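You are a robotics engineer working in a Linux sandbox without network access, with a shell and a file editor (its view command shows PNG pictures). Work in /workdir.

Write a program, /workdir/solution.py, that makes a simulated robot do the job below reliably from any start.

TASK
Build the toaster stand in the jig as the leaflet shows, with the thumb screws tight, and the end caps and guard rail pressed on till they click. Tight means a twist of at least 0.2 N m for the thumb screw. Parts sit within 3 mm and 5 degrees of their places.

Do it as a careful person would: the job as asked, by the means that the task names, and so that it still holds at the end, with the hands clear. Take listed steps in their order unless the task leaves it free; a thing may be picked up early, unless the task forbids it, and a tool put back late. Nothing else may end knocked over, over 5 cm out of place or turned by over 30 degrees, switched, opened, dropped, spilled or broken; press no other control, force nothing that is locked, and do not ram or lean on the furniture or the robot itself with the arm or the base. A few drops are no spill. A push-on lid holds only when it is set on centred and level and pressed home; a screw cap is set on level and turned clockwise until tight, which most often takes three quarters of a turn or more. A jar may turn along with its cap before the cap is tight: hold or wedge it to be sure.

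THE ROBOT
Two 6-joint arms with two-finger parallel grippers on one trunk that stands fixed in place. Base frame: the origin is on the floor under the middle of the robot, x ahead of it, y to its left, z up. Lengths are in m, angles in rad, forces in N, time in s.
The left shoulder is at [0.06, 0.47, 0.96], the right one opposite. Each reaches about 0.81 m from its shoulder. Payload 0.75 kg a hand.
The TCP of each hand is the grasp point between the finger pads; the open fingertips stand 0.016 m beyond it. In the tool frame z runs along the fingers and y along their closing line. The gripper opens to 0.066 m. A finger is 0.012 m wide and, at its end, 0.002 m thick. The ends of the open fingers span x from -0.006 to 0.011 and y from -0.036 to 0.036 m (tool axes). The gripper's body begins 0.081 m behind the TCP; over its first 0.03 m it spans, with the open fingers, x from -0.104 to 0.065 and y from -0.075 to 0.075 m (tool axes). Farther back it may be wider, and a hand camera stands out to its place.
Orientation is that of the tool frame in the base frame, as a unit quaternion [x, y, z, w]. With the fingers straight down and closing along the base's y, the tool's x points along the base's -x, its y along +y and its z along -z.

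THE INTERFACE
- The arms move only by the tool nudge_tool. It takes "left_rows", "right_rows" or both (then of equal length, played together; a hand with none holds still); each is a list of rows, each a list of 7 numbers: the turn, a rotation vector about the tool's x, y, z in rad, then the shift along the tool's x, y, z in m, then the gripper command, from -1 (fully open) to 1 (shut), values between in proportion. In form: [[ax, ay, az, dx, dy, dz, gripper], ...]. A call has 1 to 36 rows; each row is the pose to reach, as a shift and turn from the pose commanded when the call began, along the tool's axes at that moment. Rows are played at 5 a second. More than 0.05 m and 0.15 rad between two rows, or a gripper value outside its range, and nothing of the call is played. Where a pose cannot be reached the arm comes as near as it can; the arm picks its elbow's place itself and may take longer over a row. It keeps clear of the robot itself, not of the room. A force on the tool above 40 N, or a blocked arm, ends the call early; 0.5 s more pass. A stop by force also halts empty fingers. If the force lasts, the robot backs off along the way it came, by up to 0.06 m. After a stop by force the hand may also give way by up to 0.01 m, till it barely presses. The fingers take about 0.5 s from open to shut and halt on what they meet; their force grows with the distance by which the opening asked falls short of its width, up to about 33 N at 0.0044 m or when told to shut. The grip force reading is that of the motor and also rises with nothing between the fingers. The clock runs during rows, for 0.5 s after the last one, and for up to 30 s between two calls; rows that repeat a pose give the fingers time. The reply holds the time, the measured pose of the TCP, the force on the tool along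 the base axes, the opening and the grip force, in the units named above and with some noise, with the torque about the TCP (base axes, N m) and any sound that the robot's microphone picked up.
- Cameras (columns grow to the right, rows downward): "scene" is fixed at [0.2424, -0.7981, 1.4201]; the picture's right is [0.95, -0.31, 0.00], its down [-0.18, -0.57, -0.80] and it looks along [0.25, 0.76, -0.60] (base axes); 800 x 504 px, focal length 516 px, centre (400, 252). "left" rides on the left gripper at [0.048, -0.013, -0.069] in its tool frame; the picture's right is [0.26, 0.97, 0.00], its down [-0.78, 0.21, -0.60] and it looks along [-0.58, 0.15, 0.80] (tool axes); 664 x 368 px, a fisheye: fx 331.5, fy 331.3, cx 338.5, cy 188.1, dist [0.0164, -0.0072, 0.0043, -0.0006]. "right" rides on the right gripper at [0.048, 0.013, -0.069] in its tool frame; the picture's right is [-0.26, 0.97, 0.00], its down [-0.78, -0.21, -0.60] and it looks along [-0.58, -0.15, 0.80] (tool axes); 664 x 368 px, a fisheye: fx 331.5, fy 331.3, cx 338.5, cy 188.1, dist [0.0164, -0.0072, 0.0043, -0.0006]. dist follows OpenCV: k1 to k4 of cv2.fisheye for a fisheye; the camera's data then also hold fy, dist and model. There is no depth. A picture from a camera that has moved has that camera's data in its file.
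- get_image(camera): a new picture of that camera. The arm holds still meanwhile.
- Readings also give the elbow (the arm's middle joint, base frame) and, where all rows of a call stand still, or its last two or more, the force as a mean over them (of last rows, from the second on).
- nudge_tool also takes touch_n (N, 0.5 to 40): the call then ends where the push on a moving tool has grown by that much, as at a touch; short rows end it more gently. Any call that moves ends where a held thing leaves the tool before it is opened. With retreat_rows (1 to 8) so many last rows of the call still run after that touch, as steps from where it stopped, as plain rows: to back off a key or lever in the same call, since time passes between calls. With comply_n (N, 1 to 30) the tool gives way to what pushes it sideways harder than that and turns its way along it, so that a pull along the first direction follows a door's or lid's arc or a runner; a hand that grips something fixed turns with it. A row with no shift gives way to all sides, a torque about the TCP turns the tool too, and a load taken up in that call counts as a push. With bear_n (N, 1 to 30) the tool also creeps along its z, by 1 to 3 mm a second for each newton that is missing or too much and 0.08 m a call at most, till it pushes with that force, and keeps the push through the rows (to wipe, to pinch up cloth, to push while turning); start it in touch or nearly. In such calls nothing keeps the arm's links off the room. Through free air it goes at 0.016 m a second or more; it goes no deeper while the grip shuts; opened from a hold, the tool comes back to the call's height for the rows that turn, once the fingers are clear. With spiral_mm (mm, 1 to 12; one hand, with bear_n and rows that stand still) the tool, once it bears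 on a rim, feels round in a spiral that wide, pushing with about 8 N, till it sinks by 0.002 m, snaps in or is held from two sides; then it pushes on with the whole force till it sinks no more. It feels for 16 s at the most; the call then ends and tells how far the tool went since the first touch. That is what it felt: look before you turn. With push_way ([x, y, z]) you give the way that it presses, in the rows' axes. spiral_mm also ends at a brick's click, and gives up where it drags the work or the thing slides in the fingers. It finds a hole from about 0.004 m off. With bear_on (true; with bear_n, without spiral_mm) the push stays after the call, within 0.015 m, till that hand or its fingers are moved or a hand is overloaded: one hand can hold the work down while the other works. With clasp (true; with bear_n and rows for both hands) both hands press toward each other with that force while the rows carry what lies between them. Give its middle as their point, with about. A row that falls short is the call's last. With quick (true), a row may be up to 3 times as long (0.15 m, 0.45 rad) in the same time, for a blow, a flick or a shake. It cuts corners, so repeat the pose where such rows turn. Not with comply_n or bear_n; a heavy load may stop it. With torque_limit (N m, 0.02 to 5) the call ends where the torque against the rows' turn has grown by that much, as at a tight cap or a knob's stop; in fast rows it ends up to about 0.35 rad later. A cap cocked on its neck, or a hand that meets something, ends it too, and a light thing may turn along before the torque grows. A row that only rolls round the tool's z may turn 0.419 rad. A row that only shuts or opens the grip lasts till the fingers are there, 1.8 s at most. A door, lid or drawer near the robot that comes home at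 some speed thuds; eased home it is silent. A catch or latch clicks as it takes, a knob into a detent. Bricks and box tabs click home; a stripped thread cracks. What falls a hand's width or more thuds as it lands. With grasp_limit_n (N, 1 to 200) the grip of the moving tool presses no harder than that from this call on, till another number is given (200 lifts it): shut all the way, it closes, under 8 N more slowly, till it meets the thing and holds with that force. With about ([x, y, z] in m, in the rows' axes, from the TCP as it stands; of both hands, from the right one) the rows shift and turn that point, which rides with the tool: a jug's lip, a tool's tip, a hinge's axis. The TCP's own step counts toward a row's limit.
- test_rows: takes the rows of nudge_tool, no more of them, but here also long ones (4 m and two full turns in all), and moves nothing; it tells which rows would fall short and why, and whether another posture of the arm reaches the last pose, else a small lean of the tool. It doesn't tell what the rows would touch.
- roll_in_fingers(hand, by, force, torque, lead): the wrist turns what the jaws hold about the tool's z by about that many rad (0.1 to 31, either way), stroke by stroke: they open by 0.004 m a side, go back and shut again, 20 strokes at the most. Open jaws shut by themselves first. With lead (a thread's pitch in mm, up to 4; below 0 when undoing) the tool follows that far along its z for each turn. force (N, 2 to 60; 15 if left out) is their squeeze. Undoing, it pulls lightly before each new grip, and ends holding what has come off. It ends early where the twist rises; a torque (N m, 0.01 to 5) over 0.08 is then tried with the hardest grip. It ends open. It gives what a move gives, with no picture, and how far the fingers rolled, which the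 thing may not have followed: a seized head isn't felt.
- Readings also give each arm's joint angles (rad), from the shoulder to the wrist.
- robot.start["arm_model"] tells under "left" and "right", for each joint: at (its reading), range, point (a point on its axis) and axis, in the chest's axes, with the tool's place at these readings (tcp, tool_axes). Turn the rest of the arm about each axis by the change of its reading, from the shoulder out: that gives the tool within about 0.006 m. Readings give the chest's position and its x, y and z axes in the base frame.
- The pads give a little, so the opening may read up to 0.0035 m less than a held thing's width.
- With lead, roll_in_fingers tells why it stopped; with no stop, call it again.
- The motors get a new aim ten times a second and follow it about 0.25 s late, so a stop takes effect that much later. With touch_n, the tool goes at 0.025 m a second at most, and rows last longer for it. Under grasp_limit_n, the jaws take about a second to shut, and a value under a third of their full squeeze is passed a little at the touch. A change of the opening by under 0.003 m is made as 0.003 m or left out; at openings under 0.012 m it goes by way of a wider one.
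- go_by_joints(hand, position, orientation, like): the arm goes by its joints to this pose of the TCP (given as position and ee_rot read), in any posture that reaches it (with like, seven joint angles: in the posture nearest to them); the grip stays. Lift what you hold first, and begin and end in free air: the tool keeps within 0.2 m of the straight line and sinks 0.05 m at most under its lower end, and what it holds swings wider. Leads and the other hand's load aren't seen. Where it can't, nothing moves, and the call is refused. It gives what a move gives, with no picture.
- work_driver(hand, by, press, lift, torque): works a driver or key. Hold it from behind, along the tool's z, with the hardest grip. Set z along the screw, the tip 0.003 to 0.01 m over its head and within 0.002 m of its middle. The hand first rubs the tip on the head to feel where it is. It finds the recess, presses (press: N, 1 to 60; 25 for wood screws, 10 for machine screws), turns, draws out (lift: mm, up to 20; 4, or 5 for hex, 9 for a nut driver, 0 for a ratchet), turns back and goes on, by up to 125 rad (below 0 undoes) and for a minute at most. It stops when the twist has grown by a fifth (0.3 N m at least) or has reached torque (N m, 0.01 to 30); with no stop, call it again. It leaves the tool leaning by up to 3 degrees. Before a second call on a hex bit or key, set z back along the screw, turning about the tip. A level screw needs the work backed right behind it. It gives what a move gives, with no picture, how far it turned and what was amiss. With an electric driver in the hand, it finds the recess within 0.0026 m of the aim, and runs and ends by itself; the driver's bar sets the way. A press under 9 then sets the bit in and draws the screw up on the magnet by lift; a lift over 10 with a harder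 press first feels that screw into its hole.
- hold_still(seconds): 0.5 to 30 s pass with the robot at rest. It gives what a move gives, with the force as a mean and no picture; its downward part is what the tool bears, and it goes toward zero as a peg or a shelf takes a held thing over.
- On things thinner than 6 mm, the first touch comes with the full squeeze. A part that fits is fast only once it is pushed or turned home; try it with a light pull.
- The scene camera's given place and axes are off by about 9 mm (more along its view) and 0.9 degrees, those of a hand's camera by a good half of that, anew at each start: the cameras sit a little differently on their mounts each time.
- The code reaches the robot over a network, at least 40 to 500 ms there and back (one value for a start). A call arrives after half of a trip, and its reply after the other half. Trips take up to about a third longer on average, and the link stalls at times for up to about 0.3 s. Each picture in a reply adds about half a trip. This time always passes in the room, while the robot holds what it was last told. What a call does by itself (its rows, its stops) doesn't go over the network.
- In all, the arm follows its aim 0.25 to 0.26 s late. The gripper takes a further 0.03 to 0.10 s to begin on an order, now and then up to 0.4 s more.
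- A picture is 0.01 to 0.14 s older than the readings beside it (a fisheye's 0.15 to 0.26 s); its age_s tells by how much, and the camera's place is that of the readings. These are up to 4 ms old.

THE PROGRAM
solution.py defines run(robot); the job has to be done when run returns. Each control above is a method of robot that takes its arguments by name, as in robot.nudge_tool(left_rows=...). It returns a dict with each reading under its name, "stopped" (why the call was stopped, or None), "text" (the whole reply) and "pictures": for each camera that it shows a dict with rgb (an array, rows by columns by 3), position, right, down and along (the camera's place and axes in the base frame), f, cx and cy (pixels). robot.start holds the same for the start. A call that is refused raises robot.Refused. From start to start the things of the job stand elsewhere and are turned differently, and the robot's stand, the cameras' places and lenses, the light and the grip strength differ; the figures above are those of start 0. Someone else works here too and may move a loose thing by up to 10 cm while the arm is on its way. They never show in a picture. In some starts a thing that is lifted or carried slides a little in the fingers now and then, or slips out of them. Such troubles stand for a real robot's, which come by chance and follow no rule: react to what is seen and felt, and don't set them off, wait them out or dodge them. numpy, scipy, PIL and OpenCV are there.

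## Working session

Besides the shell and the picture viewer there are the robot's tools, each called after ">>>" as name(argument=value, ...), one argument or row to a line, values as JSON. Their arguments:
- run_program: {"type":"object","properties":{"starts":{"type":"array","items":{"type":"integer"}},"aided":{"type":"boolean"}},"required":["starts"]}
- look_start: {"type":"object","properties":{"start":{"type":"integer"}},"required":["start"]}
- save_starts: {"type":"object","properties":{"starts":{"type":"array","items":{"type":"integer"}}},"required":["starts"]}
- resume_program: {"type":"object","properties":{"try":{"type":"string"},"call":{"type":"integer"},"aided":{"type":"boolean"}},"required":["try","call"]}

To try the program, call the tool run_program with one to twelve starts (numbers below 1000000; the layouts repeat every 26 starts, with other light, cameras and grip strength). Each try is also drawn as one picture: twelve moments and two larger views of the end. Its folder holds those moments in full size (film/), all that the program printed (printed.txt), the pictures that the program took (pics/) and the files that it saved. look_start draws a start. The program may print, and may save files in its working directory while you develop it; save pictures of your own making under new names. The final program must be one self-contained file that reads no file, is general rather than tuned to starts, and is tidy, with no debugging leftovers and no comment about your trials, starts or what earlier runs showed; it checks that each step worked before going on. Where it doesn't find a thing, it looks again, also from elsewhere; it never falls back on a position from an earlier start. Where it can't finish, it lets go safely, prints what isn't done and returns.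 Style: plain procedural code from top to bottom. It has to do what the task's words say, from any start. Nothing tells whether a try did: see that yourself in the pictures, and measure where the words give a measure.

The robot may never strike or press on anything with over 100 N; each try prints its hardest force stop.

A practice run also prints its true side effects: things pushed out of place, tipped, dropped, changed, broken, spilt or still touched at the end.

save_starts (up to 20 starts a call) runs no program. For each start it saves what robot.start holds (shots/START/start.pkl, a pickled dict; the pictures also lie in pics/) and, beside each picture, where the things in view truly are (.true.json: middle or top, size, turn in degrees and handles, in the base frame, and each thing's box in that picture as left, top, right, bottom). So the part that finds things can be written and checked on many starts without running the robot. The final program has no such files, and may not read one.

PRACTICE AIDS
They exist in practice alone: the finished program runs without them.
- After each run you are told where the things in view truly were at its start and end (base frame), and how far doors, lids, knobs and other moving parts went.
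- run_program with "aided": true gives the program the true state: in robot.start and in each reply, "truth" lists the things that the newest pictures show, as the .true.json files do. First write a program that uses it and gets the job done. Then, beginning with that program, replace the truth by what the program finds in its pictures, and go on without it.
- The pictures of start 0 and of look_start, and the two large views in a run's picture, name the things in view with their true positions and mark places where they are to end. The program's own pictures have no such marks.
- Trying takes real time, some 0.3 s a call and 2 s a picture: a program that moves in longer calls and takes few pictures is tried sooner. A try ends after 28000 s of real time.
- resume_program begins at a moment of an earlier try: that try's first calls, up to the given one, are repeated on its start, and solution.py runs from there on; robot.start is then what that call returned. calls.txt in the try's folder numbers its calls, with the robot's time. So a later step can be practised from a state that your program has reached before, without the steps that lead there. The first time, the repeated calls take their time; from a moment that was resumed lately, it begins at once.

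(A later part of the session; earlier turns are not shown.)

>>> run_program(
  starts=[52,61,62,64,69,55,66,54],
)

```text
start 52: the program ran to its end; ended at 1533 s after 662 calls; force stops 3, the hardest at 40 N; side effects: ts shelf board tipped; ts guard is still touched; picture: runs/032_start52/film.png
truly, at the start (base frame, m): assembly jig middle [0.603, -0.04, 0.764], turned -90.0 degrees; side frame middle [0.518, -0.41, 0.851], turned 90.0 degrees; side frame middle [0.518, -0.475, 0.851], turned 90.0 degrees; cross brace middle [0.456, -0.26, 0.764], turned 5.0 degrees; cross brace middle [0.518, -0.312, 0.764], turned 0.0 degrees; cross brace middle [0.518, -0.356, 0.764], turned 0.0 degrees; steel shelf middle [0.523, 0.272, 0.77], turned 0.0 degrees; utensil hook middle [0.414, 0.094, 0.754], turned -103.0 degrees; utensil hook middle [0.418, 0.01, 0.784], turned -90.0 degrees; utensil hook middle [0.394, 0.04, 0.754], turned 84.0 degrees; utensil hook middle [0.418, -0.09, 0.784], turned -90.0 degrees; utensil hook middle [0.436, -0.188, 0.754], turned 140.0 degrees; guard rail middle [0.523, 0.415, 0.781], turned 0.0 degrees; thumb screw middle [0.413, 0.147, 0.763], turned 87.0 degrees; end cap middle [0.406, -0.032, 0.758], turned 35.0 degrees; thumb screw middle [0.361, 0.067, 0.77], turned -90.0 degrees
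truly, at the end (base frame, m): assembly jig middle [0.603, -0.04, 0.764], turned -90.0 degrees; side frame middle [0.603, 0.09, 0.854], turned -90.0 degrees; side frame middle [0.603, -0.17, 0.854], turned 90.0 degrees; cross brace middle [0.456, -0.262, 0.764], turned 0.0 degrees; cross brace middle [0.543, -0.041, 0.809], turned 90.0 degrees; cross brace middle [0.603, -0.041, 0.809], turned -90.0 degrees; steel shelf middle [0.597, -0.04, 0.931], turned -90.0 degrees; utensil hook middle [0.414, 0.094, 0.754], turned -103.0 degrees; utensil hook middle [0.418, 0.01, 0.784], turned -90.0 degrees; utensil hook middle [0.394, 0.04, 0.754], turned 84.0 degrees; utensil hook middle [0.418, -0.09, 0.784], turned -90.0 degrees; utensil hook middle [0.436, -0.188, 0.754], turned 140.0 degrees; guard rail middle [0.712, 0.001, 0.993], turned -83.0 degrees; thumb screw middle [0.413, 0.149, 0.759], turned 88.0 degrees; thumb screw middle [0.648, 0.099, 0.933], turned -64.0 degrees; end cap middle [0.705, 0.099, 0.956], turned -90.0 degrees
FAILED back cross brace
FAILED front left thumb screw
guard rail: it has shifted in the fingers
guard rail: it has shifted in the fingers
guard rail: it has shifted in the fingers
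guard rail: it has shifted in the fingers
guard rail: it has shifted in the fingers
guard rail: it has shifted in the fingers
FAILED guard rail

start 61: the program ran to its end; ended at 794 s after 346 calls; force stops 0; side effects: none; picture: runs/032_start61/film.png
truly, at the start (base frame, m): assembly jig middle [0.553, -0.04, 0.764], turned -90.0 degrees; side frame middle [0.487, -0.409, 0.851], turned 89.0 degrees; side frame middle [0.486, -0.473, 0.851], turned 89.0 degrees; cross brace middle [0.491, -0.266, 0.764], turned -1.0 degrees; cross brace middle [0.49, -0.31, 0.764], turned -1.0 degrees; cross brace middle [0.488, -0.354, 0.764], turned -1.0 degrees; steel shelf middle [0.501, 0.269, 0.77], turned 1.0 degrees; utensil hook middle [0.378, 0.118, 0.754], turned 156.0 degrees; utensil hook middle [0.351, -0.17, 0.754], turned 92.0 degrees; utensil hook middle [0.337, -0.019, 0.755], turned -6.0 degrees; utensil hook middle [0.402, -0.038, 0.756], turned -165.0 degrees; utensil hook middle [0.361, -0.139, 0.784], turned -89.0 degrees; guard rail middle [0.499, 0.412, 0.781], turned 1.0 degrees; thumb screw middle [0.298, 0.113, 0.77], turned -89.0 degrees; end cap middle [0.302, -0.072, 0.758], turned -89.0 degrees; thumb screw middle [0.299, 0.067, 0.77], turned -89.0 degrees
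truly, at the end (base frame, m): assembly jig middle [0.553, -0.04, 0.764], turned -90.0 degrees; side frame middle [0.553, 0.09, 0.854], turned -90.0 degrees; side frame middle [0.553, -0.17, 0.854], turned 90.0 degrees; cross brace middle [0.494, -0.039, 0.809], turned -90.0 degrees; cross brace middle [0.554, -0.04, 0.809], turned -90.0 degrees; cross brace middle [0.613, -0.04, 0.809], turned -90.0 degrees; steel shelf middle [0.501, 0.269, 0.77], turned 1.0 degrees; utensil hook middle [0.378, 0.118, 0.754], turned 156.0 degrees; utensil hook middle [0.351, -0.17, 0.754], turned 92.0 degrees; utensil hook middle [0.337, -0.019, 0.755], turned -6.0 degrees; utensil hook middle [0.402, -0.038, 0.756], turned -165.0 degrees; utensil hook middle [0.361, -0.139, 0.784], turned -89.0 degrees; guard rail middle [0.499, 0.412, 0.781], turned 1.0 degrees; thumb screw middle [0.298, 0.113, 0.77], turned -89.0 degrees; end cap middle [0.302, -0.072, 0.758], turned -89.0 degrees; thumb screw middle [0.299, 0.067, 0.77], turned -89.0 degrees
back cross brace: the fingers have missed it
back cross brace: it is not in its seat
FAILED back cross brace
FAILED shelf

start 62: the program did not end by itself; ended at 2108 s after 974 calls; force stops 0; side effects: none; picture: runs/032_start62/film.png
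truly, at the start (base frame, m): assembly jig middle [0.553, -0.24, 0.764], turned -90.0 degrees; side frame middle [0.468, -0.61, 0.851], turned 90.0 degrees; side frame middle [0.468, -0.675, 0.851], turned 90.0 degrees; cross brace middle [0.468, -0.468, 0.764], turned 0.0 degrees; cross brace middle [0.468, -0.512, 0.764], turned 0.0 degrees; cross brace middle [0.468, -0.556, 0.764], turned 0.0 degrees; steel shelf middle [0.473, 0.072, 0.77], turned 0.0 degrees; utensil hook middle [0.359, -0.227, 0.754], turned 81.0 degrees; utensil hook middle [0.368, -0.19, 0.784], turned -92.0 degrees; utensil hook middle [0.373, -0.102, 0.754], turned 161.0 degrees; utensil hook middle [0.368, -0.29, 0.784], turned -90.0 degrees; utensil hook middle [0.373, -0.403, 0.754], turned 101.0 degrees; guard rail middle [0.473, 0.215, 0.781], turned 0.0 degrees; thumb screw middle [0.308, -0.053, 0.749], turned 61.0 degrees; end cap middle [0.311, -0.272, 0.758], turned -90.0 degrees; thumb screw middle [0.285, -0.13, 0.758], turned -128.0 degrees
truly, at the end (base frame, m): assembly jig middle [0.554, -0.24, 0.764], turned -90.0 degrees; side frame middle [0.554, -0.109, 0.854], turned -90.0 degrees; side frame middle [0.554, -0.37, 0.854], turned 90.0 degrees; cross brace middle [0.494, -0.24, 0.809], turned 90.0 degrees; cross brace middle [0.615, -0.24, 0.809], turned 90.0 degrees; cross brace middle [0.554, -0.24, 0.809], turned 90.0 degrees; steel shelf middle [0.548, -0.24, 0.931], turned -90.0 degrees; utensil hook middle [0.359, -0.227, 0.754], turned 81.0 degrees; utensil hook middle [0.368, -0.19, 0.784], turned -92.0 degrees; utensil hook middle [0.373, -0.102, 0.754], turned 162.0 degrees; utensil hook middle [0.368, -0.29, 0.784], turned -90.0 degrees; utensil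 hook middle [0.373, -0.403, 0.754], turned 101.0 degrees; guard rail middle [0.473, 0.215, 0.781], turned 0.0 degrees; thumb screw middle [0.308, -0.053, 0.749], turned 61.0 degrees; end cap middle [0.451, -0.379, 0.956], turned 91.0 degrees; thumb screw middle [0.284, -0.133, 0.755], turned -124.0 degrees
middle cross brace: it is not in its seat
middle cross brace: it does not go in
middle cross brace: it does not go in
middle cross brace: it does not go in
middle cross brace: it does not go in
middle cross brace: it does not go in
FAILED middle cross brace
back right thumb screw: it has not gone down
back right thumb screw: it has not gone down
back right thumb screw: it has not gone down
FAILED back left thumb screw
FAILED front right thumb screw
WATCHDOG 2100.325606584549
Current thread 0x00007f429e9ff6c0 (most recent call first):
  File "<string>", line 86 in w

Thread 0x00007f42b631e780 (most recent call first):
  File "<string>", line 11 in f
  File "<string>", line 1313 in play
  File "<string>", line 1332 in follow
  File "<string>", line 1346 in glide
  File "<string>", line 1365 in bring
  File "<string>", line 2100 in approach
  File "<string>", line 2116 in close_on
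  File "<string>", line 2195 in pick_up
  File "<string>", line 2644 in fit_one
  File "<string>", line 150 in dev_build
  File "solution.py", line 5 in run
  File "<frozen runpy>", line 88 in _run_code
  File "<frozen runpy>", line 203 in _run_module_as_main

start 64: the program ran to its end; ended at 911 s after 344 calls; force stops 1, the hardest at 40 N; side effects: ts brace0 is still touched; picture: runs/032_start64/film.png
truly, at the start (base frame, m): assembly jig middle [0.653, -0.19, 0.764], turned -90.0 degrees; side frame middle [0.568, -0.56, 0.851], turned 90.0 degrees; side frame middle [0.568, -0.625, 0.851], turned 90.0 degrees; cross brace middle [0.568, -0.418, 0.764], turned 0.0 degrees; cross brace middle [0.568, -0.462, 0.764], turned 0.0 degrees; cross brace middle [0.568, -0.506, 0.764], turned 0.0 degrees; steel shelf middle [0.563, 0.112, 0.77], turned -1.0 degrees; utensil hook middle [0.519, -0.103, 0.768], turned -104.0 degrees; utensil hook middle [0.468, -0.14, 0.784], turned -90.0 degrees; utensil hook middle [0.445, -0.212, 0.754], turned 35.0 degrees; utensil hook middle [0.462, -0.355, 0.754], turned 119.0 degrees; utensil hook middle [0.52, -0.203, 0.768], turned -5.0 degrees; guard rail middle [0.564, 0.255, 0.781], turned -1.0 degrees; thumb screw middle [0.456, -0.053, 0.758], turned -43.0 degrees; end cap middle [0.411, -0.222, 0.758], turned -90.0 degrees; thumb screw middle [0.411, -0.083, 0.77], turned -90.0 degrees
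truly, at the end (base frame, m): assembly jig middle [0.653, -0.19, 0.764], turned -90.0 degrees; side frame middle [0.653, -0.06, 0.854], turned -90.0 degrees; side frame middle [0.653, -0.32, 0.855], turned 90.0 degrees; cross brace middle [0.282, -0.52, 1.072], turned -179.0 degrees; cross brace middle [0.714, -0.189, 0.81], turned -90.0 degrees; cross brace middle [0.68, -0.188, 0.759], turned -92.0 degrees; steel shelf middle [0.563, 0.112, 0.77], turned -1.0 degrees; utensil hook middle [0.519, -0.103, 0.768], turned -104.0 degrees; utensil hook middle [0.468, -0.14, 0.784], turned -90.0 degrees; utensil hook middle [0.445, -0.212, 0.754], turned 35.0 degrees; utensil hook middle [0.462, -0.355, 0.754], turned 119.0 degrees; utensil hook middle [0.52, -0.203, 0.768], turned -5.0 degrees; guard rail middle [0.564, 0.255, 0.781], turned -1.0 degrees; thumb screw middle [0.456, -0.053, 0.758], turned -43.0 degrees; end cap middle [0.411, -0.222, 0.758], turned -90.0 degrees; thumb screw middle [0.411, -0.083, 0.77], turned -90.0 degrees
back cross brace: it is not in its seat
back cross brace: it is not in its seat
back cross brace: it has shifted in the fingers
back cross brace: it has shifted in the fingers
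FAILED back cross brace

start 69: the program did not end by itself; ended at 1726 s after 724 calls; force stops 1, the hardest at 40 N; side effects: ts cap1 on the floor; ts cap3 on the floor; ts hook2 on the floor; ts hook4 on the floor; ts cap2 is still touched; picture: runs/032_start69/film.png
truly, at the start (base frame, m): assembly jig middle [0.603, -0.19, 0.764], turned -90.0 degrees; side frame middle [0.518, -0.56, 0.851], turned 90.0 degrees; side frame middle [0.518, -0.625, 0.851], turned 90.0 degrees; cross brace middle [0.518, -0.418, 0.764], turned 0.0 degrees; cross brace middle [0.518, -0.462, 0.764], turned 0.0 degrees; cross brace middle [0.518, -0.506, 0.764], turned 0.0 degrees; steel shelf middle [0.523, 0.122, 0.77], turned 0.0 degrees; utensil hook middle [0.372, -0.021, 0.76], turned -116.0 degrees; utensil hook middle [0.519, -0.367, 0.768], turned -88.0 degrees; utensil hook middle [0.421, -0.333, 0.754], turned -83.0 degrees; utensil hook middle [0.418, -0.24, 0.784], turned -91.0 degrees; utensil hook middle [0.419, -0.267, 0.765], turned -22.0 degrees; guard rail middle [0.523, 0.265, 0.781], turned 0.0 degrees; thumb screw middle [0.436, -0.001, 0.754], turned 107.0 degrees; end cap middle [0.361, -0.222, 0.758], turned -90.0 degrees; thumb screw middle [0.361, -0.083, 0.77], turned -90.0 degrees
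truly, at the end (base frame, m): assembly jig middle [0.604, -0.19, 0.764], turned -90.0 degrees; side frame middle [0.604, -0.06, 0.854], turned -90.0 degrees; side frame middle [0.604, -0.32, 0.854], turned 90.0 degrees; cross brace middle [0.604, -0.19, 0.809], turned -90.0 degrees; cross brace middle [0.544, -0.189, 0.809], turned 90.0 degrees; cross brace middle [0.664, -0.189, 0.809], turned -90.0 degrees; steel shelf middle [0.598, -0.19, 0.931], turned -90.0 degrees; utensil hook middle [0.354, -0.049, 0.745], turned -72.0 degrees; utensil hook middle [0.519, -0.367, 0.768], turned -88.0 degrees; utensil hook middle [0.36, -0.266, 0.752], turned 168.0 degrees; guard rail middle [0.523, 0.265, 0.781], turned 0.0 degrees; end cap middle [0.363, -0.136, 0.751], turned -36.0 degrees; thumb screw middle [0.388, -0.034, 0.78], turned -64.0 degrees; thumb screw middle [0.393, -0.08, 0.779], turned -67.0 degrees; end cap middle [0.707, -0.33, 0.969], turned 5.0 degrees; thumb screw middle [0.397, -0.127, 0.779], turned -68.0 degrees
back cross brace: it is not in its seat
back cross brace: it does not go in
back cross brace: it does not go in
back cross brace: it does not go in
back cross brace: it does not go in
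back cross brace: it does not go in
FAILED back cross brace
shelf: it has slipped out of the fingers
hook: it has shifted in the fingers
hook: it is not in its seat
hook: it is not where it was
hook: it is not where it was
hook: it is not where it was
hook: it is not where it was
FAILED hook 1
back right end cap: it is not where it was
back right end cap: it does not go in
WATCHDOG 2100.3759603500366
Current thread 0x00007f7887dff6c0 (most recent call first):
  File "<string>", line 86 in w

Thread 0x00007f789f6ba780 (most recent call first):
  File "<string>", line 11 in f
  File "<string>", line 1313 in play
  File "<string>", line 1332 in follow
  File "<string>", line 2281 in wiggle
  File "<string>", line 2305 in sink
  File "<string>", line 2317 in set_in
  File "<string>", line 2607 in mount
  File "<string>", line 2650 in fit_one
  File "<string>", line 150 in dev_build
  File "solution.py", line 5 in run
  File "<frozen runpy>", line 88 in _run_code
  File "<frozen runpy>", line 203 in _run_module_as_main

start 55: the program ran to its end; ended at 1054 s after 449 calls; force stops 0; side effects: none; picture: runs/032_start55/film.png
truly, at the start (base frame, m): assembly jig middle [0.573, -0.189, 0.764], turned 93.0 degrees; side frame middle [0.468, -0.56, 0.851], turned 90.0 degrees; side frame middle [0.468, -0.625, 0.851], turned 90.0 degrees; cross brace middle [0.468, -0.418, 0.764], turned 0.0 degrees; cross brace middle [0.468, -0.462, 0.764], turned 0.0 degrees; cross brace middle [0.468, -0.506, 0.764], turned 0.0 degrees; steel shelf middle [0.472, 0.119, 0.77], turned 2.0 degrees; utensil hook middle [0.349, -0.112, 0.754], turned -180.0 degrees; utensil hook middle [0.396, -0.354, 0.752], turned 159.0 degrees; utensil hook middle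 [0.368, -0.19, 0.784], turned -90.0 degrees; utensil hook middle [0.349, -0.25, 0.754], turned 133.0 degrees; utensil hook middle [0.351, -0.304, 0.754], turned -134.0 degrees; guard rail middle [0.468, 0.262, 0.781], turned 2.0 degrees; thumb screw middle [0.346, -0.044, 0.758], turned -167.0 degrees; end cap middle [0.311, -0.222, 0.758], turned -90.0 degrees; thumb screw middle [0.311, -0.083, 0.77], turned -90.0 degrees
truly, at the end (base frame, m): assembly jig middle [0.573, -0.189, 0.764], turned 93.0 degrees; side frame middle [0.567, -0.059, 0.854], turned -87.0 degrees; side frame middle [0.58, -0.319, 0.854], turned 93.0 degrees; cross brace middle [0.574, -0.189, 0.809], turned 93.0 degrees; cross brace middle [0.617, -0.2, 0.791], turned -88.0 degrees; cross brace middle [0.634, -0.186, 0.809], turned -87.0 degrees; steel shelf middle [0.472, 0.119, 0.77], turned 2.0 degrees; utensil hook middle [0.349, -0.112, 0.754], turned -180.0 degrees; utensil hook middle [0.396, -0.354, 0.752], turned 159.0 degrees; utensil hook middle [0.368, -0.19, 0.784], turned -90.0 degrees; utensil hook middle [0.349, -0.25, 0.754], turned 133.0 degrees; utensil hook middle [0.351, -0.304, 0.754], turned -134.0 degrees; guard rail middle [0.468, 0.262, 0.781], turned 2.0 degrees; thumb screw middle [0.346, -0.044, 0.758], turned -167.0 degrees; end cap middle [0.311, -0.222, 0.758], turned -90.0 degrees; thumb screw middle [0.311, -0.083, 0.77], turned -90.0 degrees
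back cross brace: the fingers have missed it
back cross brace: it is not in its seat
back cross brace: the fingers have missed it
back cross brace: it does not go in
back cross brace: it is not in its seat
back cross brace: the fingers have missed it
FAILED back cross brace
FAILED front cross brace
FAILED shelf

start 66: the program did not end by itself; ended at 1951 s after 712 calls; force stops 1, the hardest at 42 N; side effects: ts shelf is still touched; picture: runs/032_start66/film.png
truly, at the start (base frame, m): assembly jig middle [0.553, -0.14, 0.764], turned -90.0 degrees; side frame middle [0.444, -0.508, 0.851], turned 92.0 degrees; side frame middle [0.445, -0.573, 0.851], turned 92.0 degrees; cross brace middle [0.349, -0.355, 0.764], turned 178.0 degrees; cross brace middle [0.441, -0.41, 0.764], turned 2.0 degrees; cross brace middle [0.442, -0.454, 0.764], turned 2.0 degrees; steel shelf middle [0.464, 0.167, 0.77], turned 2.0 degrees; utensil hook middle [0.363, -0.039, 0.784], turned -89.0 degrees; utensil hook middle [0.364, -0.089, 0.784], turned -89.0 degrees; utensil hook middle [0.365, -0.139, 0.784], turned -89.0 degrees; utensil hook middle [0.358, -0.288, 0.754], turned 93.0 degrees; utensil hook middle [0.366, -0.239, 0.784], turned -89.0 degrees; guard rail middle [0.46, 0.31, 0.781], turned 2.0 degrees; thumb screw middle [0.305, 0.013, 0.77], turned -89.0 degrees; end cap middle [0.308, -0.172, 0.758], turned -89.0 degrees; thumb screw middle [0.274, -0.041, 0.754], turned 162.0 degrees
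truly, at the end (base frame, m): assembly jig middle [0.556, -0.119, 0.764], turned -91.0 degrees; side frame middle [0.559, 0.012, 0.855], turned -91.0 degrees; side frame middle [0.553, -0.248, 0.854], turned 89.0 degrees; cross brace middle [0.5, -0.39, 0.788], turned -91.0 degrees; cross brace middle [0.551, -0.102, 0.759], turned 101.0 degrees; cross brace middle [0.443, -0.484, 0.773], turned -16.0 degrees; steel shelf middle [0.551, -0.122, 0.942], turned -92.0 degrees; utensil hook middle [0.363, -0.039, 0.784], turned -89.0 degrees; utensil hook middle [0.364, -0.089, 0.784], turned -89.0 degrees; utensil hook middle [0.365, -0.139, 0.784], turned -89.0 degrees; utensil hook middle [0.358, -0.288, 0.754], turned 93.0 degrees; utensil hook middle [0.366, -0.239, 0.784], turned -89.0 degrees; guard rail middle [0.46, 0.31, 0.781], turned 2.0 degrees; thumb screw middle [0.305, 0.013, 0.77], turned -89.0 degrees; end cap middle [0.308, -0.172, 0.758], turned -89.0 degrees; thumb screw middle [0.274, -0.041, 0.754], turned 162.0 degrees
back cross brace: it has slipped out of the fingers
back cross brace: it is not where it was
back cross brace: it is not where it was
FAILED back cross brace
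middle cross brace: it is not in its seat
middle cross brace: it does not go in
middle cross brace: it does not go in
FAILED middle cross brace
FAILED front cross brace
shelf: it does not go in
shelf: it does not go in
shelf: it does not go in
shelf: it does not go in
WATCHDOG 2100.314686059952
Current thread 0x00007f6b2beff6c0 (most recent call first):
  File "<string>", line 86 in w

Thread 0x00007f6b438f0780 (most recent call first):
  File "<string>", line 11 in f
  File "<string>", line 1313 in play
  File "<string>", line 1332 in follow
  File "<string>", line 2281 in wiggle
  File "<string>", line 2305 in sink
  File "<string>", line 2317 in set_in
  File "<string>", line 2607 in mount
  File "<string>", line 2650 in fit_one
  File "<string>", line 150 in dev_build
  File "solution.py", line 5 in run
  File "<frozen runpy>", line 88 in _run_code
  File "<frozen runpy>", line 203 in _run_module_as_main

start 54: the program ran to its end; ended at 1011 s after 432 calls; force stops 0; side effects: ts shelf on the floor; picture: runs/032_start54/film.png
truly, at the start (base frame, m): assembly jig middle [0.603, -0.09, 0.764], turned -90.0 degrees; side frame middle [0.518, -0.46, 0.851], turned 90.0 degrees; side frame middle [0.518, -0.525, 0.851], turned 90.0 degrees; cross brace middle [0.518, -0.318, 0.764], turned 0.0 degrees; cross brace middle [0.518, -0.362, 0.764], turned 0.0 degrees; cross brace middle [0.518, -0.406, 0.764], turned 0.0 degrees; steel shelf middle [0.523, 0.222, 0.77], turned 0.0 degrees; utensil hook middle [0.386, 0.034, 0.754], turned -34.0 degrees; utensil hook middle [0.43, 0.065, 0.754], turned -173.0 degrees; utensil hook middle [0.397, -0.109, 0.754], turned 111.0 degrees; utensil hook middle [0.435, -0.262, 0.754], turned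 125.0 degrees; utensil hook middle [0.396, -0.176, 0.754], turned 69.0 degrees; guard rail middle [0.523, 0.365, 0.781], turned 0.0 degrees; thumb screw middle [0.342, 0.068, 0.758], turned -127.0 degrees; end cap middle [0.361, -0.122, 0.758], turned -90.0 degrees; thumb screw middle [0.399, -0.032, 0.758], turned 95.0 degrees
truly, at the end (base frame, m): assembly jig middle [0.603, -0.09, 0.764], turned -90.0 degrees; side frame middle [0.603, -0.22, 0.854], turned 90.0 degrees; side frame middle [0.603, 0.039, 0.854], turned -90.0 degrees; cross brace middle [0.603, -0.09, 0.809], turned -90.0 degrees; cross brace middle [0.609, -0.094, 0.759], turned -100.0 degrees; cross brace middle [0.664, -0.091, 0.809], turned -90.0 degrees; utensil hook middle [0.386, 0.034, 0.754], turned -34.0 degrees; utensil hook middle [0.43, 0.065, 0.754], turned -173.0 degrees; utensil hook middle [0.397, -0.109, 0.754], turned 111.0 degrees; utensil hook middle [0.435, -0.262, 0.754], turned 125.0 degrees; utensil hook middle [0.396, -0.176, 0.754], turned 69.0 degrees; guard rail middle [0.523, 0.365, 0.781], turned 0.0 degrees; thumb screw middle [0.329, 0.085, 0.753], turned 162.0 degrees; end cap middle [0.361, -0.122, 0.758], turned -90.0 degrees; thumb screw middle [0.399, -0.032, 0.758], turned 95.0 degrees; end cap middle [0.361, -0.164, 0.758], turned -90.0 degrees
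middle cross brace: it is not in its seat
FAILED front cross brace
shelf: it has shifted in the fingers
shelf: it has shifted in the fingers
shelf: it has slipped out of the fingers
FAILED shelf
```

```bash
cd /workdir/runs; for s in 61 62; do echo == $s; grep -v -e bring -e "find " 032_start$s/log.txt | awk '/CK brace/{p=1} p' | cut -c1-150 | head -90; done
```

```text
== 61
101 303/39 CK brace
101 303/39 PLAN brace 14 direct 6.85 r t33 az89 m5 [37 -6  8] -> r t35 az1 m9 [37 -6  8] back cross brace
104 311/39 pre-grasp brace 14 (0.75 265) 
106 313/39 near (0.76 270) 
110 319/39 shut 14.1 of 20.9
112 322/39 TROUBLE the fingers have missed it
121 339/41 CK brace
121 339/41 PLAN brace 27 direct 6.87 r t33 az89 m5 [37 -6  8] -> r t35 az0 m9 [37 -6  8] back cross brace
124 345/42 pre-grasp brace 27 (0.75 266) 
126 347/42 near (0.73 271) 
128 349/42 shut 19.8 of 20.9
129 351/42 lifted 19.8
130 352/42 held (0.86 215) [2.0 0.2 0.1 -0.0 -0.4 0.1] op 19.8 
130 352/42 CK brace
130 352/42 PLAN brace 27 direct 4.05 r t35 az90 m5 [39 -6  9] -> r t33 az-0 m9 [39 -6  9] back cross brace
134 377/44 CK hover
135 378/44 held (0.88 217) [1.8 0.7 0.2 -0.0 -0.4 1.5] op 19.5 
135 378/44 doubt 2.69
137 383/44 observer (0.77 85) (0.78 140) [1.8 0.8 0.2 2.0 -0.4 1.5] op 19.5 
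137 383/44 doubt 1.23
139 391/45 observer (0.84 153) (0.52 42) [1.7 0.7 0.2 1.7 -0.4 1.5] op 19.5 
139 391/45 doubt 0.81
142 399/45 observer (0.74 182) (0.74 157) [1.6 0.8 0.1 1.5 -0.4 1.4] op 19.5 
146 404/45 sink 12.0 is 14.2 0.68 19.5
147 406/45 sink 4.00 is 7.37 1.90 19.5
148 407/45 sink -3.00 is 0.40 1.16 19.5
152 412/45 left (0.89 257) 0.92 [0.5 -0.3 0.3 2.1 0.4 -1.4] 
155 417/45 left (0.90 236) 2.09 [0.8 -2.1 0.5 3.9 2.1 -3.8] 
157 420/46 left (0.88 217) 1.13 [1.4 -4.9 0.1 0.2 1.2 -0.2] 
157 420/46 TROUBLE it is not in its seat
169 449/48 CK brace
169 450/48 no plan
293 692/74 CK brace
293 692/74 no plan
293 692/74 FAILED back cross brace
293 692/74 CK brace
293 692/75 PLAN brace 13 direct 2.32 r t30 az178 m9 [ 2  0 10] -> r t30 az90 m9 [ 2  0 10] middle cross brace
296 699/75 pre-grasp brace 13 (0.64 123) 
298 701/75 near (0.64 130) 
300 702/75 shut 14.1 of 15.0
301 704/75 lifted 14.1
302 705/75 held (0.73 113) [-0.5 -0.7 -0.1 0.8 0.0 -0.3] op 14.1 
302 705/75 CK brace
302 705/75 PLAN brace 13 direct 2.08 r t30 az178 m5 [ 1  0 10] -> r t29 az89 m9 [ 1  0 10] middle cross brace
304 719/78 CK hover
305 720/78 held (0.80 107) [-0.1 -0.3 0.0 0.0 -0.0 0.5] op 14.1 
305 720/78 doubt 2.32
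307 725/78 observer (0.81 155) (0.61 181) [1.5 0.1 -0.8 -0.2 0.2 -0.2] op 14.1 
307 725/78 doubt 0.63
310 734/79 observer (0.83 88) (0.77 178) [1.3 0.0 -0.7 -0.0 0.1 -0.2] op 14.1 
310 734/79 doubt 0.52
315 741/79 sink 12.0 is 15.7 1.08 14.1
316 748/79 wiggled 10.8
317 749/79 sink 4.00 is 9.69 1.53 14.1
318 758/79 wiggled 5.82
319 760/79 sink -3.00 is 1.77 1.79 14.1
323 764/79 left (0.88 118) 0.78 [1.2 0.2 0.0 -0.4 1.8 -1.2] 
323 764/79 DONE middle cross brace True
323 764/79 CK brace
323 764/79 PLAN brace 12 direct 1.69 r t30 az179 m9 [-54   0   4] -> r t30 az90 m9 [-54   0   4] front cross brace
325 769/79 pre-grasp brace 12 (0.94 182) 
327 771/80 near (0.94 169) 
329 773/80 shut 14.1 of 15.0
330 775/80 lifted 14.1
331 776/80 held (0.94 136) [0.1 1.4 0.1 -0.1 -0.3 0.2] op 14.1 
331 776/80 CK brace
331 776/80 PLAN brace 12 direct 1.02 r t30 az179 m5 [-54   0   3] -> r t29 az89 m9 [-54   0   3] front cross brace
333 790/80 CK hover
334 791/81 held (0.87 135) [0.2 2.0 0.3 0.3 -0.3 -0.5] op 14.1 
334 791/81 doubt 2.91
336 797/81 observer (0.85 85) (0.70 271) [-0.5 0.3 -0.3 0.8 -0.2 0.3] op 14.1 
336 797/81 doubt 0.58
338 799/81 sink 12.0 is 13.5 0.29 14.1
339 801/81 sink 4.00 is 3.29 0.54 14.1
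340 803/81 sink -3.00 is 0.37 1.34 14.1
344 809/81 left (0.99 174) 0.56 [2.5 -0.1 -0.1 0.4 0.6 -0.1] 
344 809/81 DONE front cross brace True
344 809/81 CK shelf
344 809/81 no plan
344 809/81 FAILED shelf
== 62
91 238/32 CK brace
91 238/32 PLAN brace 13 direct 2.08 r t1 az-99 m9 [-37   0   6] -> r t0 az100 m9 [-37   0   6] back cross brace
93 241/32 pre-grasp brace 13 (0.96 173) 
95 243/33 near (0.94 181) 
97 245/33 shut 14.2 of 15.0
98 247/33 lifted 14.2
99 248/33 held (0.86 210) [-1.1 1.4 -0.0 -0.1 -0.3 -0.8] op 14.2 
99 248/33 CK brace
99 248/33 PLAN brace 13 direct 1.38 r t2 az-97 m5 [-38   1   4] -> r t1 az47 m9 [-38   1   4] back cross brace
101 259/34 CK hover
102 260/34 held (0.89 207) [-1.4 0.4 -0.3 -0.1 -0.3 -1.0] op 14.2 
102 260/34 doubt 2.60
104 267/35 observer (0.72 174) (0.72 154) [-1.5 0.1 -0.3 1.7 -0.4 -1.2] op 14.2 
104 267/35 doubt 0.80
106 269/35 observer (0.75 163) (0.76 181) [-1.8 0.1 -0.3 2.1 -0.4 -1.3] op 14.2 
106 269/35 doubt 0.62
109 279/35 observer (0.88 94) (0.75 166) [-1.8 0.1 -0.3 2.1 -0.4 -1.2] op 14.2 
115 287/35 sink 12.0 is 15.5 1.94 14.2
116 288/35 sink 4.00 is 6.54 1.53 14.2
117 290/35 sink -3.00 is 0.86 1.08 14.2
121 295/35 left (0.95 215) 1.49 [-2.0 -4.0 -0.3 0.5 0.2 4.1] 
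123 298/36 left (0.94 196) 0.86 [-0.8 -3.7 -0.8 1.5 -1.2 0.7] 
123 298/36 DONE back cross brace True
123 298/36 CK brace
123 298/36 PLAN brace 14 direct 1.27 r t0 az-73 m9 [-17   0  10] -> r t0 az-104 m9 [-17   0  10] middle cross brace
125 302/36 pre-grasp brace 14 (0.98 171) 
128 305/36 near (0.95 178) 
130 307/36 shut 14.2 of 15.0
131 309/36 lifted 14.2
132 310/36 held (0.87 173) [-0.4 2.2 0.3 -1.0 -0.5 -0.8] op 14.2 
132 310/36 CK brace
132 310/36 PLAN brace 14 direct 1.04 r t1 az-86 m5 [-19   1  10] -> r t2 az83 m9 [-19   1  10] middle cross brace
134 322/37 CK hover
135 323/38 held (0.84 175) [-0.6 3.1 0.6 -2.2 -0.7 -0.1] op 14.2 
135 323/38 doubt 2.08
138 332/38 observer (0.48 200) (0.76 215) [-0.6 3.1 0.6 -2.1 -0.7 -0.0] op 14.2 
138 332/38 doubt 2.08
140 336/38 observer (0.85 73) (0.79 190) [-0.6 2.8 0.6 -0.6 -0.7 -0.2] op 14.2 
140 336/38 doubt 1.65
142 343/38 observer (0.56 94) (0.74 180) [-0.6 2.7 0.6 -1.2 -0.8 -0.2] op 14.2 
144 346/38 sink 12.0 is 15.9 1.49 14.2
145 355/38 wiggled 12.4
146 357/38 sink 4.00 is 5.16 2.20 14.2
147 359/38 sink -3.00 is 0.69 2.16 14.2
151 363/39 left (0.94 169) 0.91 [-0.9 -1.1 0.1 -0.6 2.4 0.7] 
153 366/39 left (0.92 184) 1.17 [-1.5 1.4 -0.3 1.4 2.4 -1.7] 
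155 370/39 left (0.92 218) 1.45 [0.3 -0.3 0.8 3.1 2.6 -0.7] 
155 370/39 TROUBLE it is not in its seat
165 389/41 CK brace
165 389/41 PLAN brace 12 direct 1.50 r t0 az-94 m9 [-17   0   6] -> r t0 az131 m9 [-17   0   6] middle cross brace
168 398/41 pre-grasp brace 12 (0.92 174) 
170 399/42 near (0.93 182) 
173 402/42 shut 14.2 of 15.0
174 404/42 lifted 14.2
175 405/42 held (0.80 203) [-0.3 2.4 0.3 -0.0 -0.8 -0.8] op 14.2 
175 405/42 CK brace
175 405/42 PLAN brace 12 direct 0.57 r t1 az-74 m5 [-16   1   6] -> r t3 az82 m9 [-16   1   6] middle cross brace
177 420/42 CK hover
178 421/43 held (0.85 204) [3.3 1.5 -0.2 1.0 -1.4 0.2] op 14.2 
178 421/43 doubt 2.28
180 426/43 observer (0.62 80) (0.74 219) [3.2 1.1 -0.2 1.0 -1.4 0.0] op 14.2 
180 426/43 doubt 0.88
182 433/43 observer (0.67 138) (0.68 272) [3.1 0.4 -0.3 0.0 -1.4 -0.4] op 14.2 
182 433/43 doubt 0.74
184 437/43 observer (0.75 158) (0.76 161) [3.2 0.4 -0.3 0.5 -1.4 -0.6] op 14.2 
186 441/43 sink 12.0 is 21.1 1.69 14.0
187 450/43 wiggled 20.6
188 459/43 wiggled 20.5
190 462/44 held (0.88 164) [3.4 0.5 -0.1 0.5 -1.5 0.2] op 14.2 
190 462/44 doubt 1.68
192 466/44 observer (0.74 166) (0.71 231) [4.0 0.1 -0.2 1.7 -1.3 -1.1] op 14.2 
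192 466/44 doubt 1.20
195 475/44 observer (0.69 88) (0.76 182) [4.0 0.1 -0.2 2.5 -1.4 -1.2] op 14.2 
195 475/44 doubt 0.76
198 486/44 observer (0.78 185) (0.72 164) [4.2 0.2 -0.2 2.5 -1.3 -1.3] op 14.2 
202 493/44 sink 12.0 is 21.9 1.57 14.0
203 503/44 wiggled 22.0
204 512/44 wiggled 21.2
206 515/45 held (0.89 163) [4.3 0.5 -0.1 2.4 -1.3 -0.9] op 14.2 
206 515/45 doubt 1.65
208 519/45 observer (0.79 167) (0.60 141) [3.9 0.2 -0.1 1.4 -1.3 -0.9] op 14.2 
208 519/45 doubt 0.83
210 524/45 observer (0.78 147) (0.76 180) [3.8 0.2 -0.1 2.5 -1.3 -0.9] op 14.2 
210 524/45 doubt 0.56
214 532/45 sink 12.0 is 21.2 1.09 14.2
215 542/45 wiggled 21.2
216 551/45 wiggled 21.2
217 553/45 TROUBLE it does not go in
217 553/45 CK brace
217 553/45 PLAN brace 12 direct 0.57 r t4 az176 m5 [-14   1   5] -> r t4 az-6 m9 [-14   1   5] middle cross brace
```

```bash
cd /workdir/runs; cat > ../L.sh <<'EOF'
#!/bin/bash
# L.sh RUN from to [extra grep -v pattern]
awk -v a=$2 -v b=$3 '$1>=a && $1<=b' /workdir/runs/$1/log.txt | grep -v -E "bring|find | CK |doubt|${4:-@@@}" | sed -E 's/^([0-9]+) [0-9]+\/[0-9]+/\1/; s/ cross brace//; s/ thumb screw//' | cut -c1-${W:-125}
EOF
chmod +x ../L.sh; for s in 64 55; do echo == $s; ../L.sh 032_start$s 85 400 "observer|pre-grasp|near|lifted" | head -75; done
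```

```text
== 64
89 shut 14.4 of 15.0
91 held (0.78 248) [0.3 0.0 -0.3 -0.4 -0.1 0.1] op 14.4 
91 PLAN frame 7 direct 1.41 r t30 az-0 m5 [ 17   0 165] -> r t30 az1 m9 [ 17   0 165] right side frame
93 held (0.75 249) [0.3 0.0 -0.4 -0.3 -0.1 0.1] op 14.4 
100 sink 30.0 is 32.1 1.72 14.4
101 sink 22.0 is 23.0 1.20 14.4
102 sink 14.0 is 16.1 1.97 14.4
103 sink 6.00 is 7.94 2.14 14.4
104 sink -2.00 is 1.10 1.30 14.4
105 sink -3.00 is 1.01 1.65 14.4
109 left (0.81 290) 0.37 [-0.3 0.0 -0.3 -0.0 -0.9 0.6] 
109 DONE right side frame True
109 PLAN brace 14 direct 6.68 r t32 az90 m5 [37 -6  8] -> r t35 az1 m9 [37 -6  8] back
120 shut 19.7 of 20.9
122 held (0.89 222) [0.9 -0.0 -0.2 -0.9 -0.7 0.7] op 19.7 
122 PLAN brace 14 direct 4.10 r t35 az90 m5 [37 -7  9] -> r t34 az-0 m9 [37 -7  9] back
127 held (0.91 224) [1.1 -0.0 -0.0 -1.6 -0.8 1.4] op 19.7 
140 sink 12.0 is 17.2 1.69 19.7
141 wiggled 14.6
142 sink 4.00 is 13.1 2.63 14.2
143 wiggled 8.93
144 !! nudge_tool stopped in row 11 (right hand): the force on the tool passed its limit at 40 N (the readings are from after
144 wiggled 7.99
146 held (0.52 149) [1.0 -0.1 -0.1 1.2 -0.8 1.4] op 14.2 
147 held (0.62 160) [3.3 -4.0 0.0 0.2 -3.6 12.2] op 14.2 
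161 sink 12.0 is 15.3 1.14 14.2
162 sink 4.00 is 8.85 1.60 14.2
163 wiggled 9.89
164 wiggled 8.47
166 held (0.61 162) [2.9 -2.9 -0.0 2.0 -4.0 13.0] op 14.2 
179 sink 12.0 is 11.5 1.07 14.2
180 sink 4.00 is 8.74 0.87 14.2
181 wiggled 4.91
182 sink -3.00 is -1.99 0.65 14.2
186 left (0.26 253) 1.30 [0.1 -0.0 -0.0 -0.3 0.4 -3.6] 
189 left (0.42 159) 1.30 [0.1 -0.0 0.0 -0.2 0.4 -3.6] 
191 left (0.49 190) 1.29 [0.1 -0.0 -0.1 -0.3 0.2 -3.6] 
191 TROUBLE it is not in its seat
201 PLAN brace 13 direct 6.75 r t35 az90 m5 [37 -6  8] -> r t35 az0 m9 [37 -6  8] back
211 shut 19.7 of 20.9
213 held (0.97 220) [0.3 -0.2 -0.1 -0.6 -0.5 1.3] op 19.7 
213 PLAN brace 13 direct 4.05 r t36 az90 m5 [38 -7 10] -> r t35 az-1 m9 [38 -7 10] back
218 held (0.92 224) [0.8 -0.3 0.0 -1.0 -0.5 1.5] op 19.7 
228 sink 12.0 is 14.3 1.25 19.7
229 sink 4.00 is 12.0 4.13 19.7
230 wiggled 5.46
231 sink -3.00 is 0.61 2.37 18.0
235 left (0.89 258) 0.82 [1.3 -1.2 1.1 1.9 1.3 -0.3] 
237 left (0.95 259) 2.37 [0.7 -1.4 1.1 6.1 1.2 -2.2] 
240 left (0.79 202) 1.11 [0.9 -4.9 0.1 0.9 2.6 -0.3] 
240 TROUBLE it is not in its seat
250 PLAN brace 12 direct 6.85 r t35 az90 m5 [37 -6  8] -> r t35 az0 m9 [37 -6  8] back
258 shut 19.7 of 20.9
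260 held (0.96 219) [0.6 -0.2 -0.2 -0.6 -0.6 1.3] op 19.7 
260 PLAN brace 12 direct 4.06 r t35 az89 m5 [38 -7  9] -> r t35 az-1 m9 [38 -7  9] back
264 held (0.54 137) [0.6 -0.2 -0.2 -0.6 -0.6 1.3] op 14.2 
265 held (0.57 136) [1.5 2.1 -1.0 -0.4 0.1 2.1] op 14.2 
278 sink 12.0 is 19.4 1.95 14.2
279 wiggled 19.4
280 wiggled 19.4
282 held (0.52 137) [1.8 3.2 -0.7 2.3 -0.1 1.7] op 14.2 
283 held (0.52 141) [1.8 3.2 -0.7 2.2 -0.1 1.7] op 14.2 
283 TROUBLE it has shifted in the fingers
283 PLAN brace 12 direct 3.28 r t34 az6 m5 [36 -7 10] -> r t34 az5 m9 [36 -7 10] back
285 held (0.61 141) [5.9 -9.2 -3.3 -0.5 -3.0 14.7] op 14.2 
300 sink 12.0 is 118.5 2.96 14.2
301 wiggled 125.2
302 wiggled 132.4
304 held (0.59 145) [5.5 -10.9 -4.1 -0.6 -2.9 14.1] op 14.2 
317 sink 12.0 is 136.2 9.48 14.2
318 wiggled 133.7
319 wiggled 135.4
321 held (0.29 146) [5.5 -10.9 -4.1 -0.7 -2.8 14.1] op 14.2 
322 held (0.53 137) [5.5 -10.9 -4.1 -0.7 -2.8 14.1] op 14.2 
322 TROUBLE it has shifted in the fingers
== 55
86 sink 30.0 is 33.8 0.42 14.6
87 wiggled 31.3
88 sink 22.0 is 26.0 0.14 14.6
89 wiggled 23.3
90 sink 14.0 is 18.1 1.18 14.6
91 wiggled 15.1
92 sink 6.00 is 9.61 0.39 14.6
93 wiggled 6.82
94 sink -2.00 is 1.60 0.63 14.6
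95 sink -3.00 is 1.26 0.34 14.6
99 left (0.81 366) 0.41 [-0.3 0.0 -0.3 0.3 -1.0 0.5] 
99 DONE right side frame True
99 PLAN brace 14 direct 6.24 r t33 az90 m5 [17 -6  8] -> r t35 az3 m9 [17 -6  8] back
108 shut 14.0 of 20.9
110 TROUBLE the fingers have missed it
119 PLAN brace 28 direct 6.12 r t35 az91 m5 [17 -6  8] -> r t35 az3 m9 [17 -6  8] back
128 shut 19.6 of 20.9
130 held (0.87 226) [1.2 0.3 -0.1 -0.6 -0.3 -0.9] op 19.6 
130 PLAN brace 28 direct 3.37 r t35 az91 m5 [17 -6  8] -> r t34 az3 m9 [17 -6  8] back
134 held (0.88 234) [1.3 -0.1 -0.0 -2.2 -0.3 1.1] op 19.6 
143 sink 12.0 is 13.6 0.69 19.6
144 sink 4.00 is 4.64 1.66 19.6
145 sink -3.00 is 0.62 1.21 19.6
149 left (0.90 245) 0.87 [0.4 -1.0 0.4 2.3 0.4 -0.8] 
151 left (0.91 131) 1.46 [1.3 -1.3 0.5 1.0 3.2 -2.3] 
151 TROUBLE it is not in its seat
160 PLAN brace 13 direct 6.22 r t35 az90 m5 [17 -6  8] -> r t35 az3 m9 [17 -6  8] back
170 shut 14.3 of 20.9
172 TROUBLE the fingers have missed it
180 PLAN brace 29 direct 6.20 r t36 az91 m5 [17 -6  8] -> r t35 az3 m9 [17 -6  8] back
188 shut 19.6 of 20.9
190 held (0.96 230) [-0.2 -0.2 -0.1 -1.9 -0.3 0.9] op 19.6 
190 PLAN brace 29 direct 3.34 r t35 az91 m5 [19 -7  9] -> r t35 az2 m9 [19 -7  9] back
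195 held (0.81 230) [-0.1 0.4 0.1 -3.2 -0.1 0.2] op 19.6 
203 sink 12.0 is 21.2 4.57 19.6
204 wiggled 21.6
205 wiggled 21.5
207 held (0.81 227) [0.0 0.4 0.2 -1.5 -0.1 -0.0] op 19.6 
216 sink 12.0 is 21.3 3.55 19.6
217 wiggled 21.3
218 wiggled 21.4
220 held (0.81 228) [0.3 0.5 0.2 -1.8 -0.0 -0.0] op 19.6 
230 sink 12.0 is 21.0 3.43 19.6
231 wiggled 21.3
232 wiggled 21.1
233 TROUBLE it does not go in
233 PLAN brace 29 direct 2.48 r t34 az3 m5 [18 -6  9] -> r t35 az3 m9 [18 -6  9] back
235 held (0.81 227) [0.6 0.5 0.2 -1.8 0.0 -0.1] op 19.6 
245 sink 12.0 is 21.2 3.22 19.6
246 wiggled 21.2
247 wiggled 21.2
249 held (0.80 227) [0.9 0.7 0.2 -2.0 0.0 -0.1] op 19.6 
261 sink 12.0 is 19.7 2.27 14.3
262 wiggled 19.8
263 wiggled 19.8
265 held (0.43 208) [0.9 0.6 0.2 -1.0 0.1 -0.1] op 14.3 
266 held (0.57 225) [4.8 0.9 -0.1 -12.8 -3.7 17.5] op 14.3 
275 sink 12.0 is 13.1 1.41 14.3
276 sink 4.00 is 5.47 1.70 14.3
277 sink -3.00 is -1.10 1.91 14.3
281 left (0.87 239) 2.52 [1.5 -2.5 1.3 2.8 6.4 -0.7] 
283 left (0.96 226) 2.65 [1.1 -3.3 0.8 4.5 4.7 -3.6] 
285 left (0.95 161) 1.40 [1.4 -2.0 0.4 1.6 3.0 -2.0] 
285 TROUBLE it is not in its seat
296 PLAN brace 12 direct 6.99 r t35 az90 m5 [-57  -6   8] -> r t35 az3 m9 [-57  -6   8] back
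304 shut 14.3 of 20.9
306 TROUBLE the fingers have missed it
306 FAILED back
306 PLAN brace 12 direct 1.47 r t0 az38 m9 [-37   0   6] -> r t0 az-88 m9 [-37   0   6] middle
312 shut 14.0 of 15.0
314 held (0.93 151) [0.3 0.4 -0.2 -0.2 -0.5 0.7] op 14.0 
314 PLAN brace 12 direct 0.96 r t0 az-8 m5 [-37   0   6] -> r t0 az168 m9 [-37   0   6] middle
317 held (0.88 150) [0.3 0.1 -0.2 -0.2 -0.4 0.4] op 14.0 
327 sink 12.0 is 13.8 1.00 14.0
328 sink 4.00 is 6.16 0.40 14.0
```

```bash
cd /workdir/runs; echo == 66; ../L.sh 032_start66 95 175 "observer|lifted|sink|wigg" | head -30; echo == 54;  grep -n "CK shelf" 032_start54/log.txt | head -1; awk '/CK shelf/{p=1} p' 032_start54/log.txt | grep -v -E "bring|find | CK " | cut -c1-170 | head -24; echo == 69;  awk '/CK shelf/{p=1} p' 032_start69/log.txt | grep -v -E "bring|find | CK |doubt" | cut -c1-170 | head -42
```

```text
== 66
96 left (0.83 414) 0.29 [-0.3 0.2 -0.2 0.6 -0.5 0.2] 
96 DONE right side frame True
96 PLAN brace 12 direct 3.41 r t35 az78 m5 [37 -3  5] -> r t35 az0 m9 [37 -3  5] back
99 pre-grasp brace 12 (0.71 273) 
101 near (0.70 256) 
103 shut 18.1 of 20.9
105 held (0.68 181) [0.2 0.4 0.1 0.0 -0.4 -0.8] op 18.1 
105 PLAN brace 12 direct 2.91 r t37 az79 m5 [38 -3  4] -> r t35 az1 m9 [38 -3  4] back
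107 !! nudge_tool stopped in row 24 (right hand): the held thing left the tool; the commanded pose is now the measured one ()
107 TROUBLE it has slipped out of the fingers
117 PLAN brace 13 direct 6.26 r t33 az-88 m5 [-57   6   8] -> r t35 az0 m9 [-57   6   8] back
119 pre-grasp brace 13 (0.28 278) 
119 TROUBLE it is not where it was
129 PLAN brace 14 direct 7.75 r t34 az-88 m5 [57  6  8] -> r t35 az0 m9 [57  6  8] back
132 pre-grasp brace 14 (0.32 174) 
132 TROUBLE it is not where it was
140 no plan
== 54
214:252 641/52 CK shelf
252 641/52 PLAN shelf 6 hand over 10.70 l t45 az-0 m9 [-97   4  23] -> r t90 az15 m9 [-84 -20   9] shelf
257 653/52 pre-grasp shelf 6 (0.85 463) 
260 656/52 near (0.83 502) 
262 659/52 shut 14.9 of 14.6
262 659/52 slide [-9.5 1.7 -113.6] 1.59 1.72
264 665/52 lifted 15.4
265 666/53 held (0.79 450) [3.3 -0.6 -2.5 0.3 0.2 0.9] op 15.4 
265 666/53 PLAN shelf 6 hand over 9.50 l t45 az-7 m5 [-98   2  24] -> r t90 az-0 m9 [-83 -28   9] shelf
268 685/53 held (0.34 461) [3.3 -0.6 -2.5 0.3 0.2 0.9] op 16.8 
269 686/54 held (0.41 435) [3.3 -0.6 -2.5 0.3 0.2 0.9] op 16.8 
269 686/54 TROUBLE it has shifted in the fingers
269 686/54 PLAN shelf 6 hand over 7.71 l t44 az-58 m5 [-98   2  24] -> r t90 az15 m9 [-84 -20   9] shelf
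271 697/54 held (0.50 437) [3.3 -0.6 -2.5 0.3 0.2 0.9] op 16.8 
272 699/54 held (0.50 435) [3.3 -0.6 -2.5 0.3 0.2 0.9] op 16.8 
272 699/54 TROUBLE it has shifted in the fingers
272 699/54 PLAN shelf 6 hand over 7.61 l t44 az-65 m5 [-98   2  24] -> r t90 az15 m9 [-84 -20   9] shelf
273 703/54 !! nudge_tool stopped in row 6 (left hand): the held thing left the tool; the commanded pose is now the measured one ()
273 703/54 TROUBLE it has slipped out of the fingers
274 707/54 !! nudge_tool None (heard: thud, thud)
282 722/57 no plan
430 1010/103 FAILED shelf
== 69
504 1408/72 PLAN shelf 6 hand over 10.62 l t45 az-0 m9 [-97   4  23] -> r t90 az0 m9 [-83 -28   9] shelf
506 1412/72 pre-grasp shelf 6 (0.86 456) 
509 1414/73 near (0.87 463) 
511 1416/73 shut 14.7 of 14.6
511 1416/73 slide [-86.2 21.5 -182.8] 1.16 1.70
513 1425/73 lifted 16.6
514 1426/73 held (0.59 426) [-0.1 -0.5 0.0 0.1 0.1 2.7] op 16.6 
514 1426/73 PLAN shelf 6 hand over 8.72 l t46 az-11 m5 [-97   6  27] -> r t90 az0 m9 [-83 -28   9] shelf
515 1429/73 !! nudge_tool stopped in row 7 (left hand): the held thing left the tool; the commanded pose is now the measured one ()
515 1429/73 TROUBLE it has slipped out of the fingers
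525 1445/75 PLAN shelf 27 hand over 10.28 l t45 az-13 m9 [-97   4  23] -> r t90 az0 m9 [-83 -28   9] shelf
527 1449/75 pre-grasp shelf 27 (0.84 451) 
529 1451/75 near (0.84 452) 
532 1454/76 shut 14.7 of 14.6
532 1454/76 slide [0.0 0.0 0.0] 1.73 1.73
533 1457/76 lifted 15.0
534 1458/76 held (0.82 433) [2.7 -0.3 -1.9 -0.2 -0.1 0.3] op 15.0 
534 1459/76 PLAN shelf 27 hand over 8.53 l t45 az-13 m5 [-98   6  24] -> r t90 az0 m9 [-83 -28   9] shelf
536 1465/76 held (0.82 437) [3.3 -0.6 -2.0 -0.2 -0.1 0.5] op 15.2 
538 1470/76 observer (0.80 512) [3.4 -0.6 -2.1 -0.1 -0.1 0.4] op 15.2 
542 1485/77 pre-grasp shelf 27 (0.90 385) 
545 1489/77 near (0.88 481) 
548 1492/77 shut 14.6 of 18.0
552 1498/77 held (0.87 260) [-2.0 1.3 -0.7 2.1 1.1 0.6] op 14.6 
552 1498/77 PLAN shelf 27 direct 2.05 r t87 az40 m5 [-82 -28   8] -> r t87 az1 m9 [-82 -28   8] shelf
554 1505/78 held (0.86 265) [-2.5 1.9 -0.5 2.4 1.3 0.4] op 14.6 
556 1513/78 observer (0.79 553) (0.61 43) [-2.6 2.1 -0.5 2.7 1.3 0.5] op 14.2 
560 1519/78 sink 6.00 is 4.31 0.52 13.9
561 1522/78 sink -2.00 is 0.93 1.16 13.9
562 1523/78 sink -3.00 is 1.44 1.36 13.9
566 1528/78 left (0.87 537) 0.42 [-0.0 -0.1 -0.3 -0.8 0.5 0.7] 
566 1528/78 DONE shelf True
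566 1529/79 PLAN hook 25 direct 0.94 r t61 az-1 m9 [-14   0   9] -> r t60 az-0 m9 [-14   0   9] hook 4
568 1534/80 pre-grasp hook 25 (0.82 131) 
570 1536/80 near (0.83 136) 
572 1538/80 shut 16.3 of 13.8
573 1544/80 lifted 16.2
574 1545/80 held (0.68 92) [-0.1 5.1 -0.2 -3.0 -0.6 0.9] op 16.2 
574 1545/80 PLAN hook 25 direct 0.69 r t61 az-1 m5 [-13  -1  11] -> r t55 az0 m9 [-13  -1  11] hook 4
575 1557/80 !! nudge_tool None (heard: thud, thud, thud, thud)
576 1558/80 held (0.72 44) [0.0 6.3 -0.2 -6.2 -0.3 0.2] op 13.0 
582 1581/81 sink 10.5 is 20.5 5.24 13.4
```

```bash
cd /workdir; cat > lg.py <<'EOF'
# lg.py RUN n1 n2 ... (or RUN:n) : sheet of snaps
import sys,cv2,numpy as np
run=None;ims=[]
for a in sys.argv[1:]:
    if 'start' in a: run=a;continue
    ims.append(cv2.imread(f'/workdir/runs/{run}/snap/{a}.jpg'))
n=len(ims);size=(830,460) if n<=2 else (700,388) if n<=4 else (560,310)
ims=[cv2.resize(i,size,interpolation=cv2.INTER_AREA) for i in ims if i is not None]
c=2 if len(ims)<=4 else 3
while len(ims)%c: ims.append(ims[0]*0)
cv2.imwrite('/workdir/v/c.png',np.vstack([np.hstack(ims[i:i+c]) for i in range(0,len(ims),c)]))
EOF
python lg.py 032_start54 265 268 032_start69 514 570 574 576
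```

```text
(no output)
```

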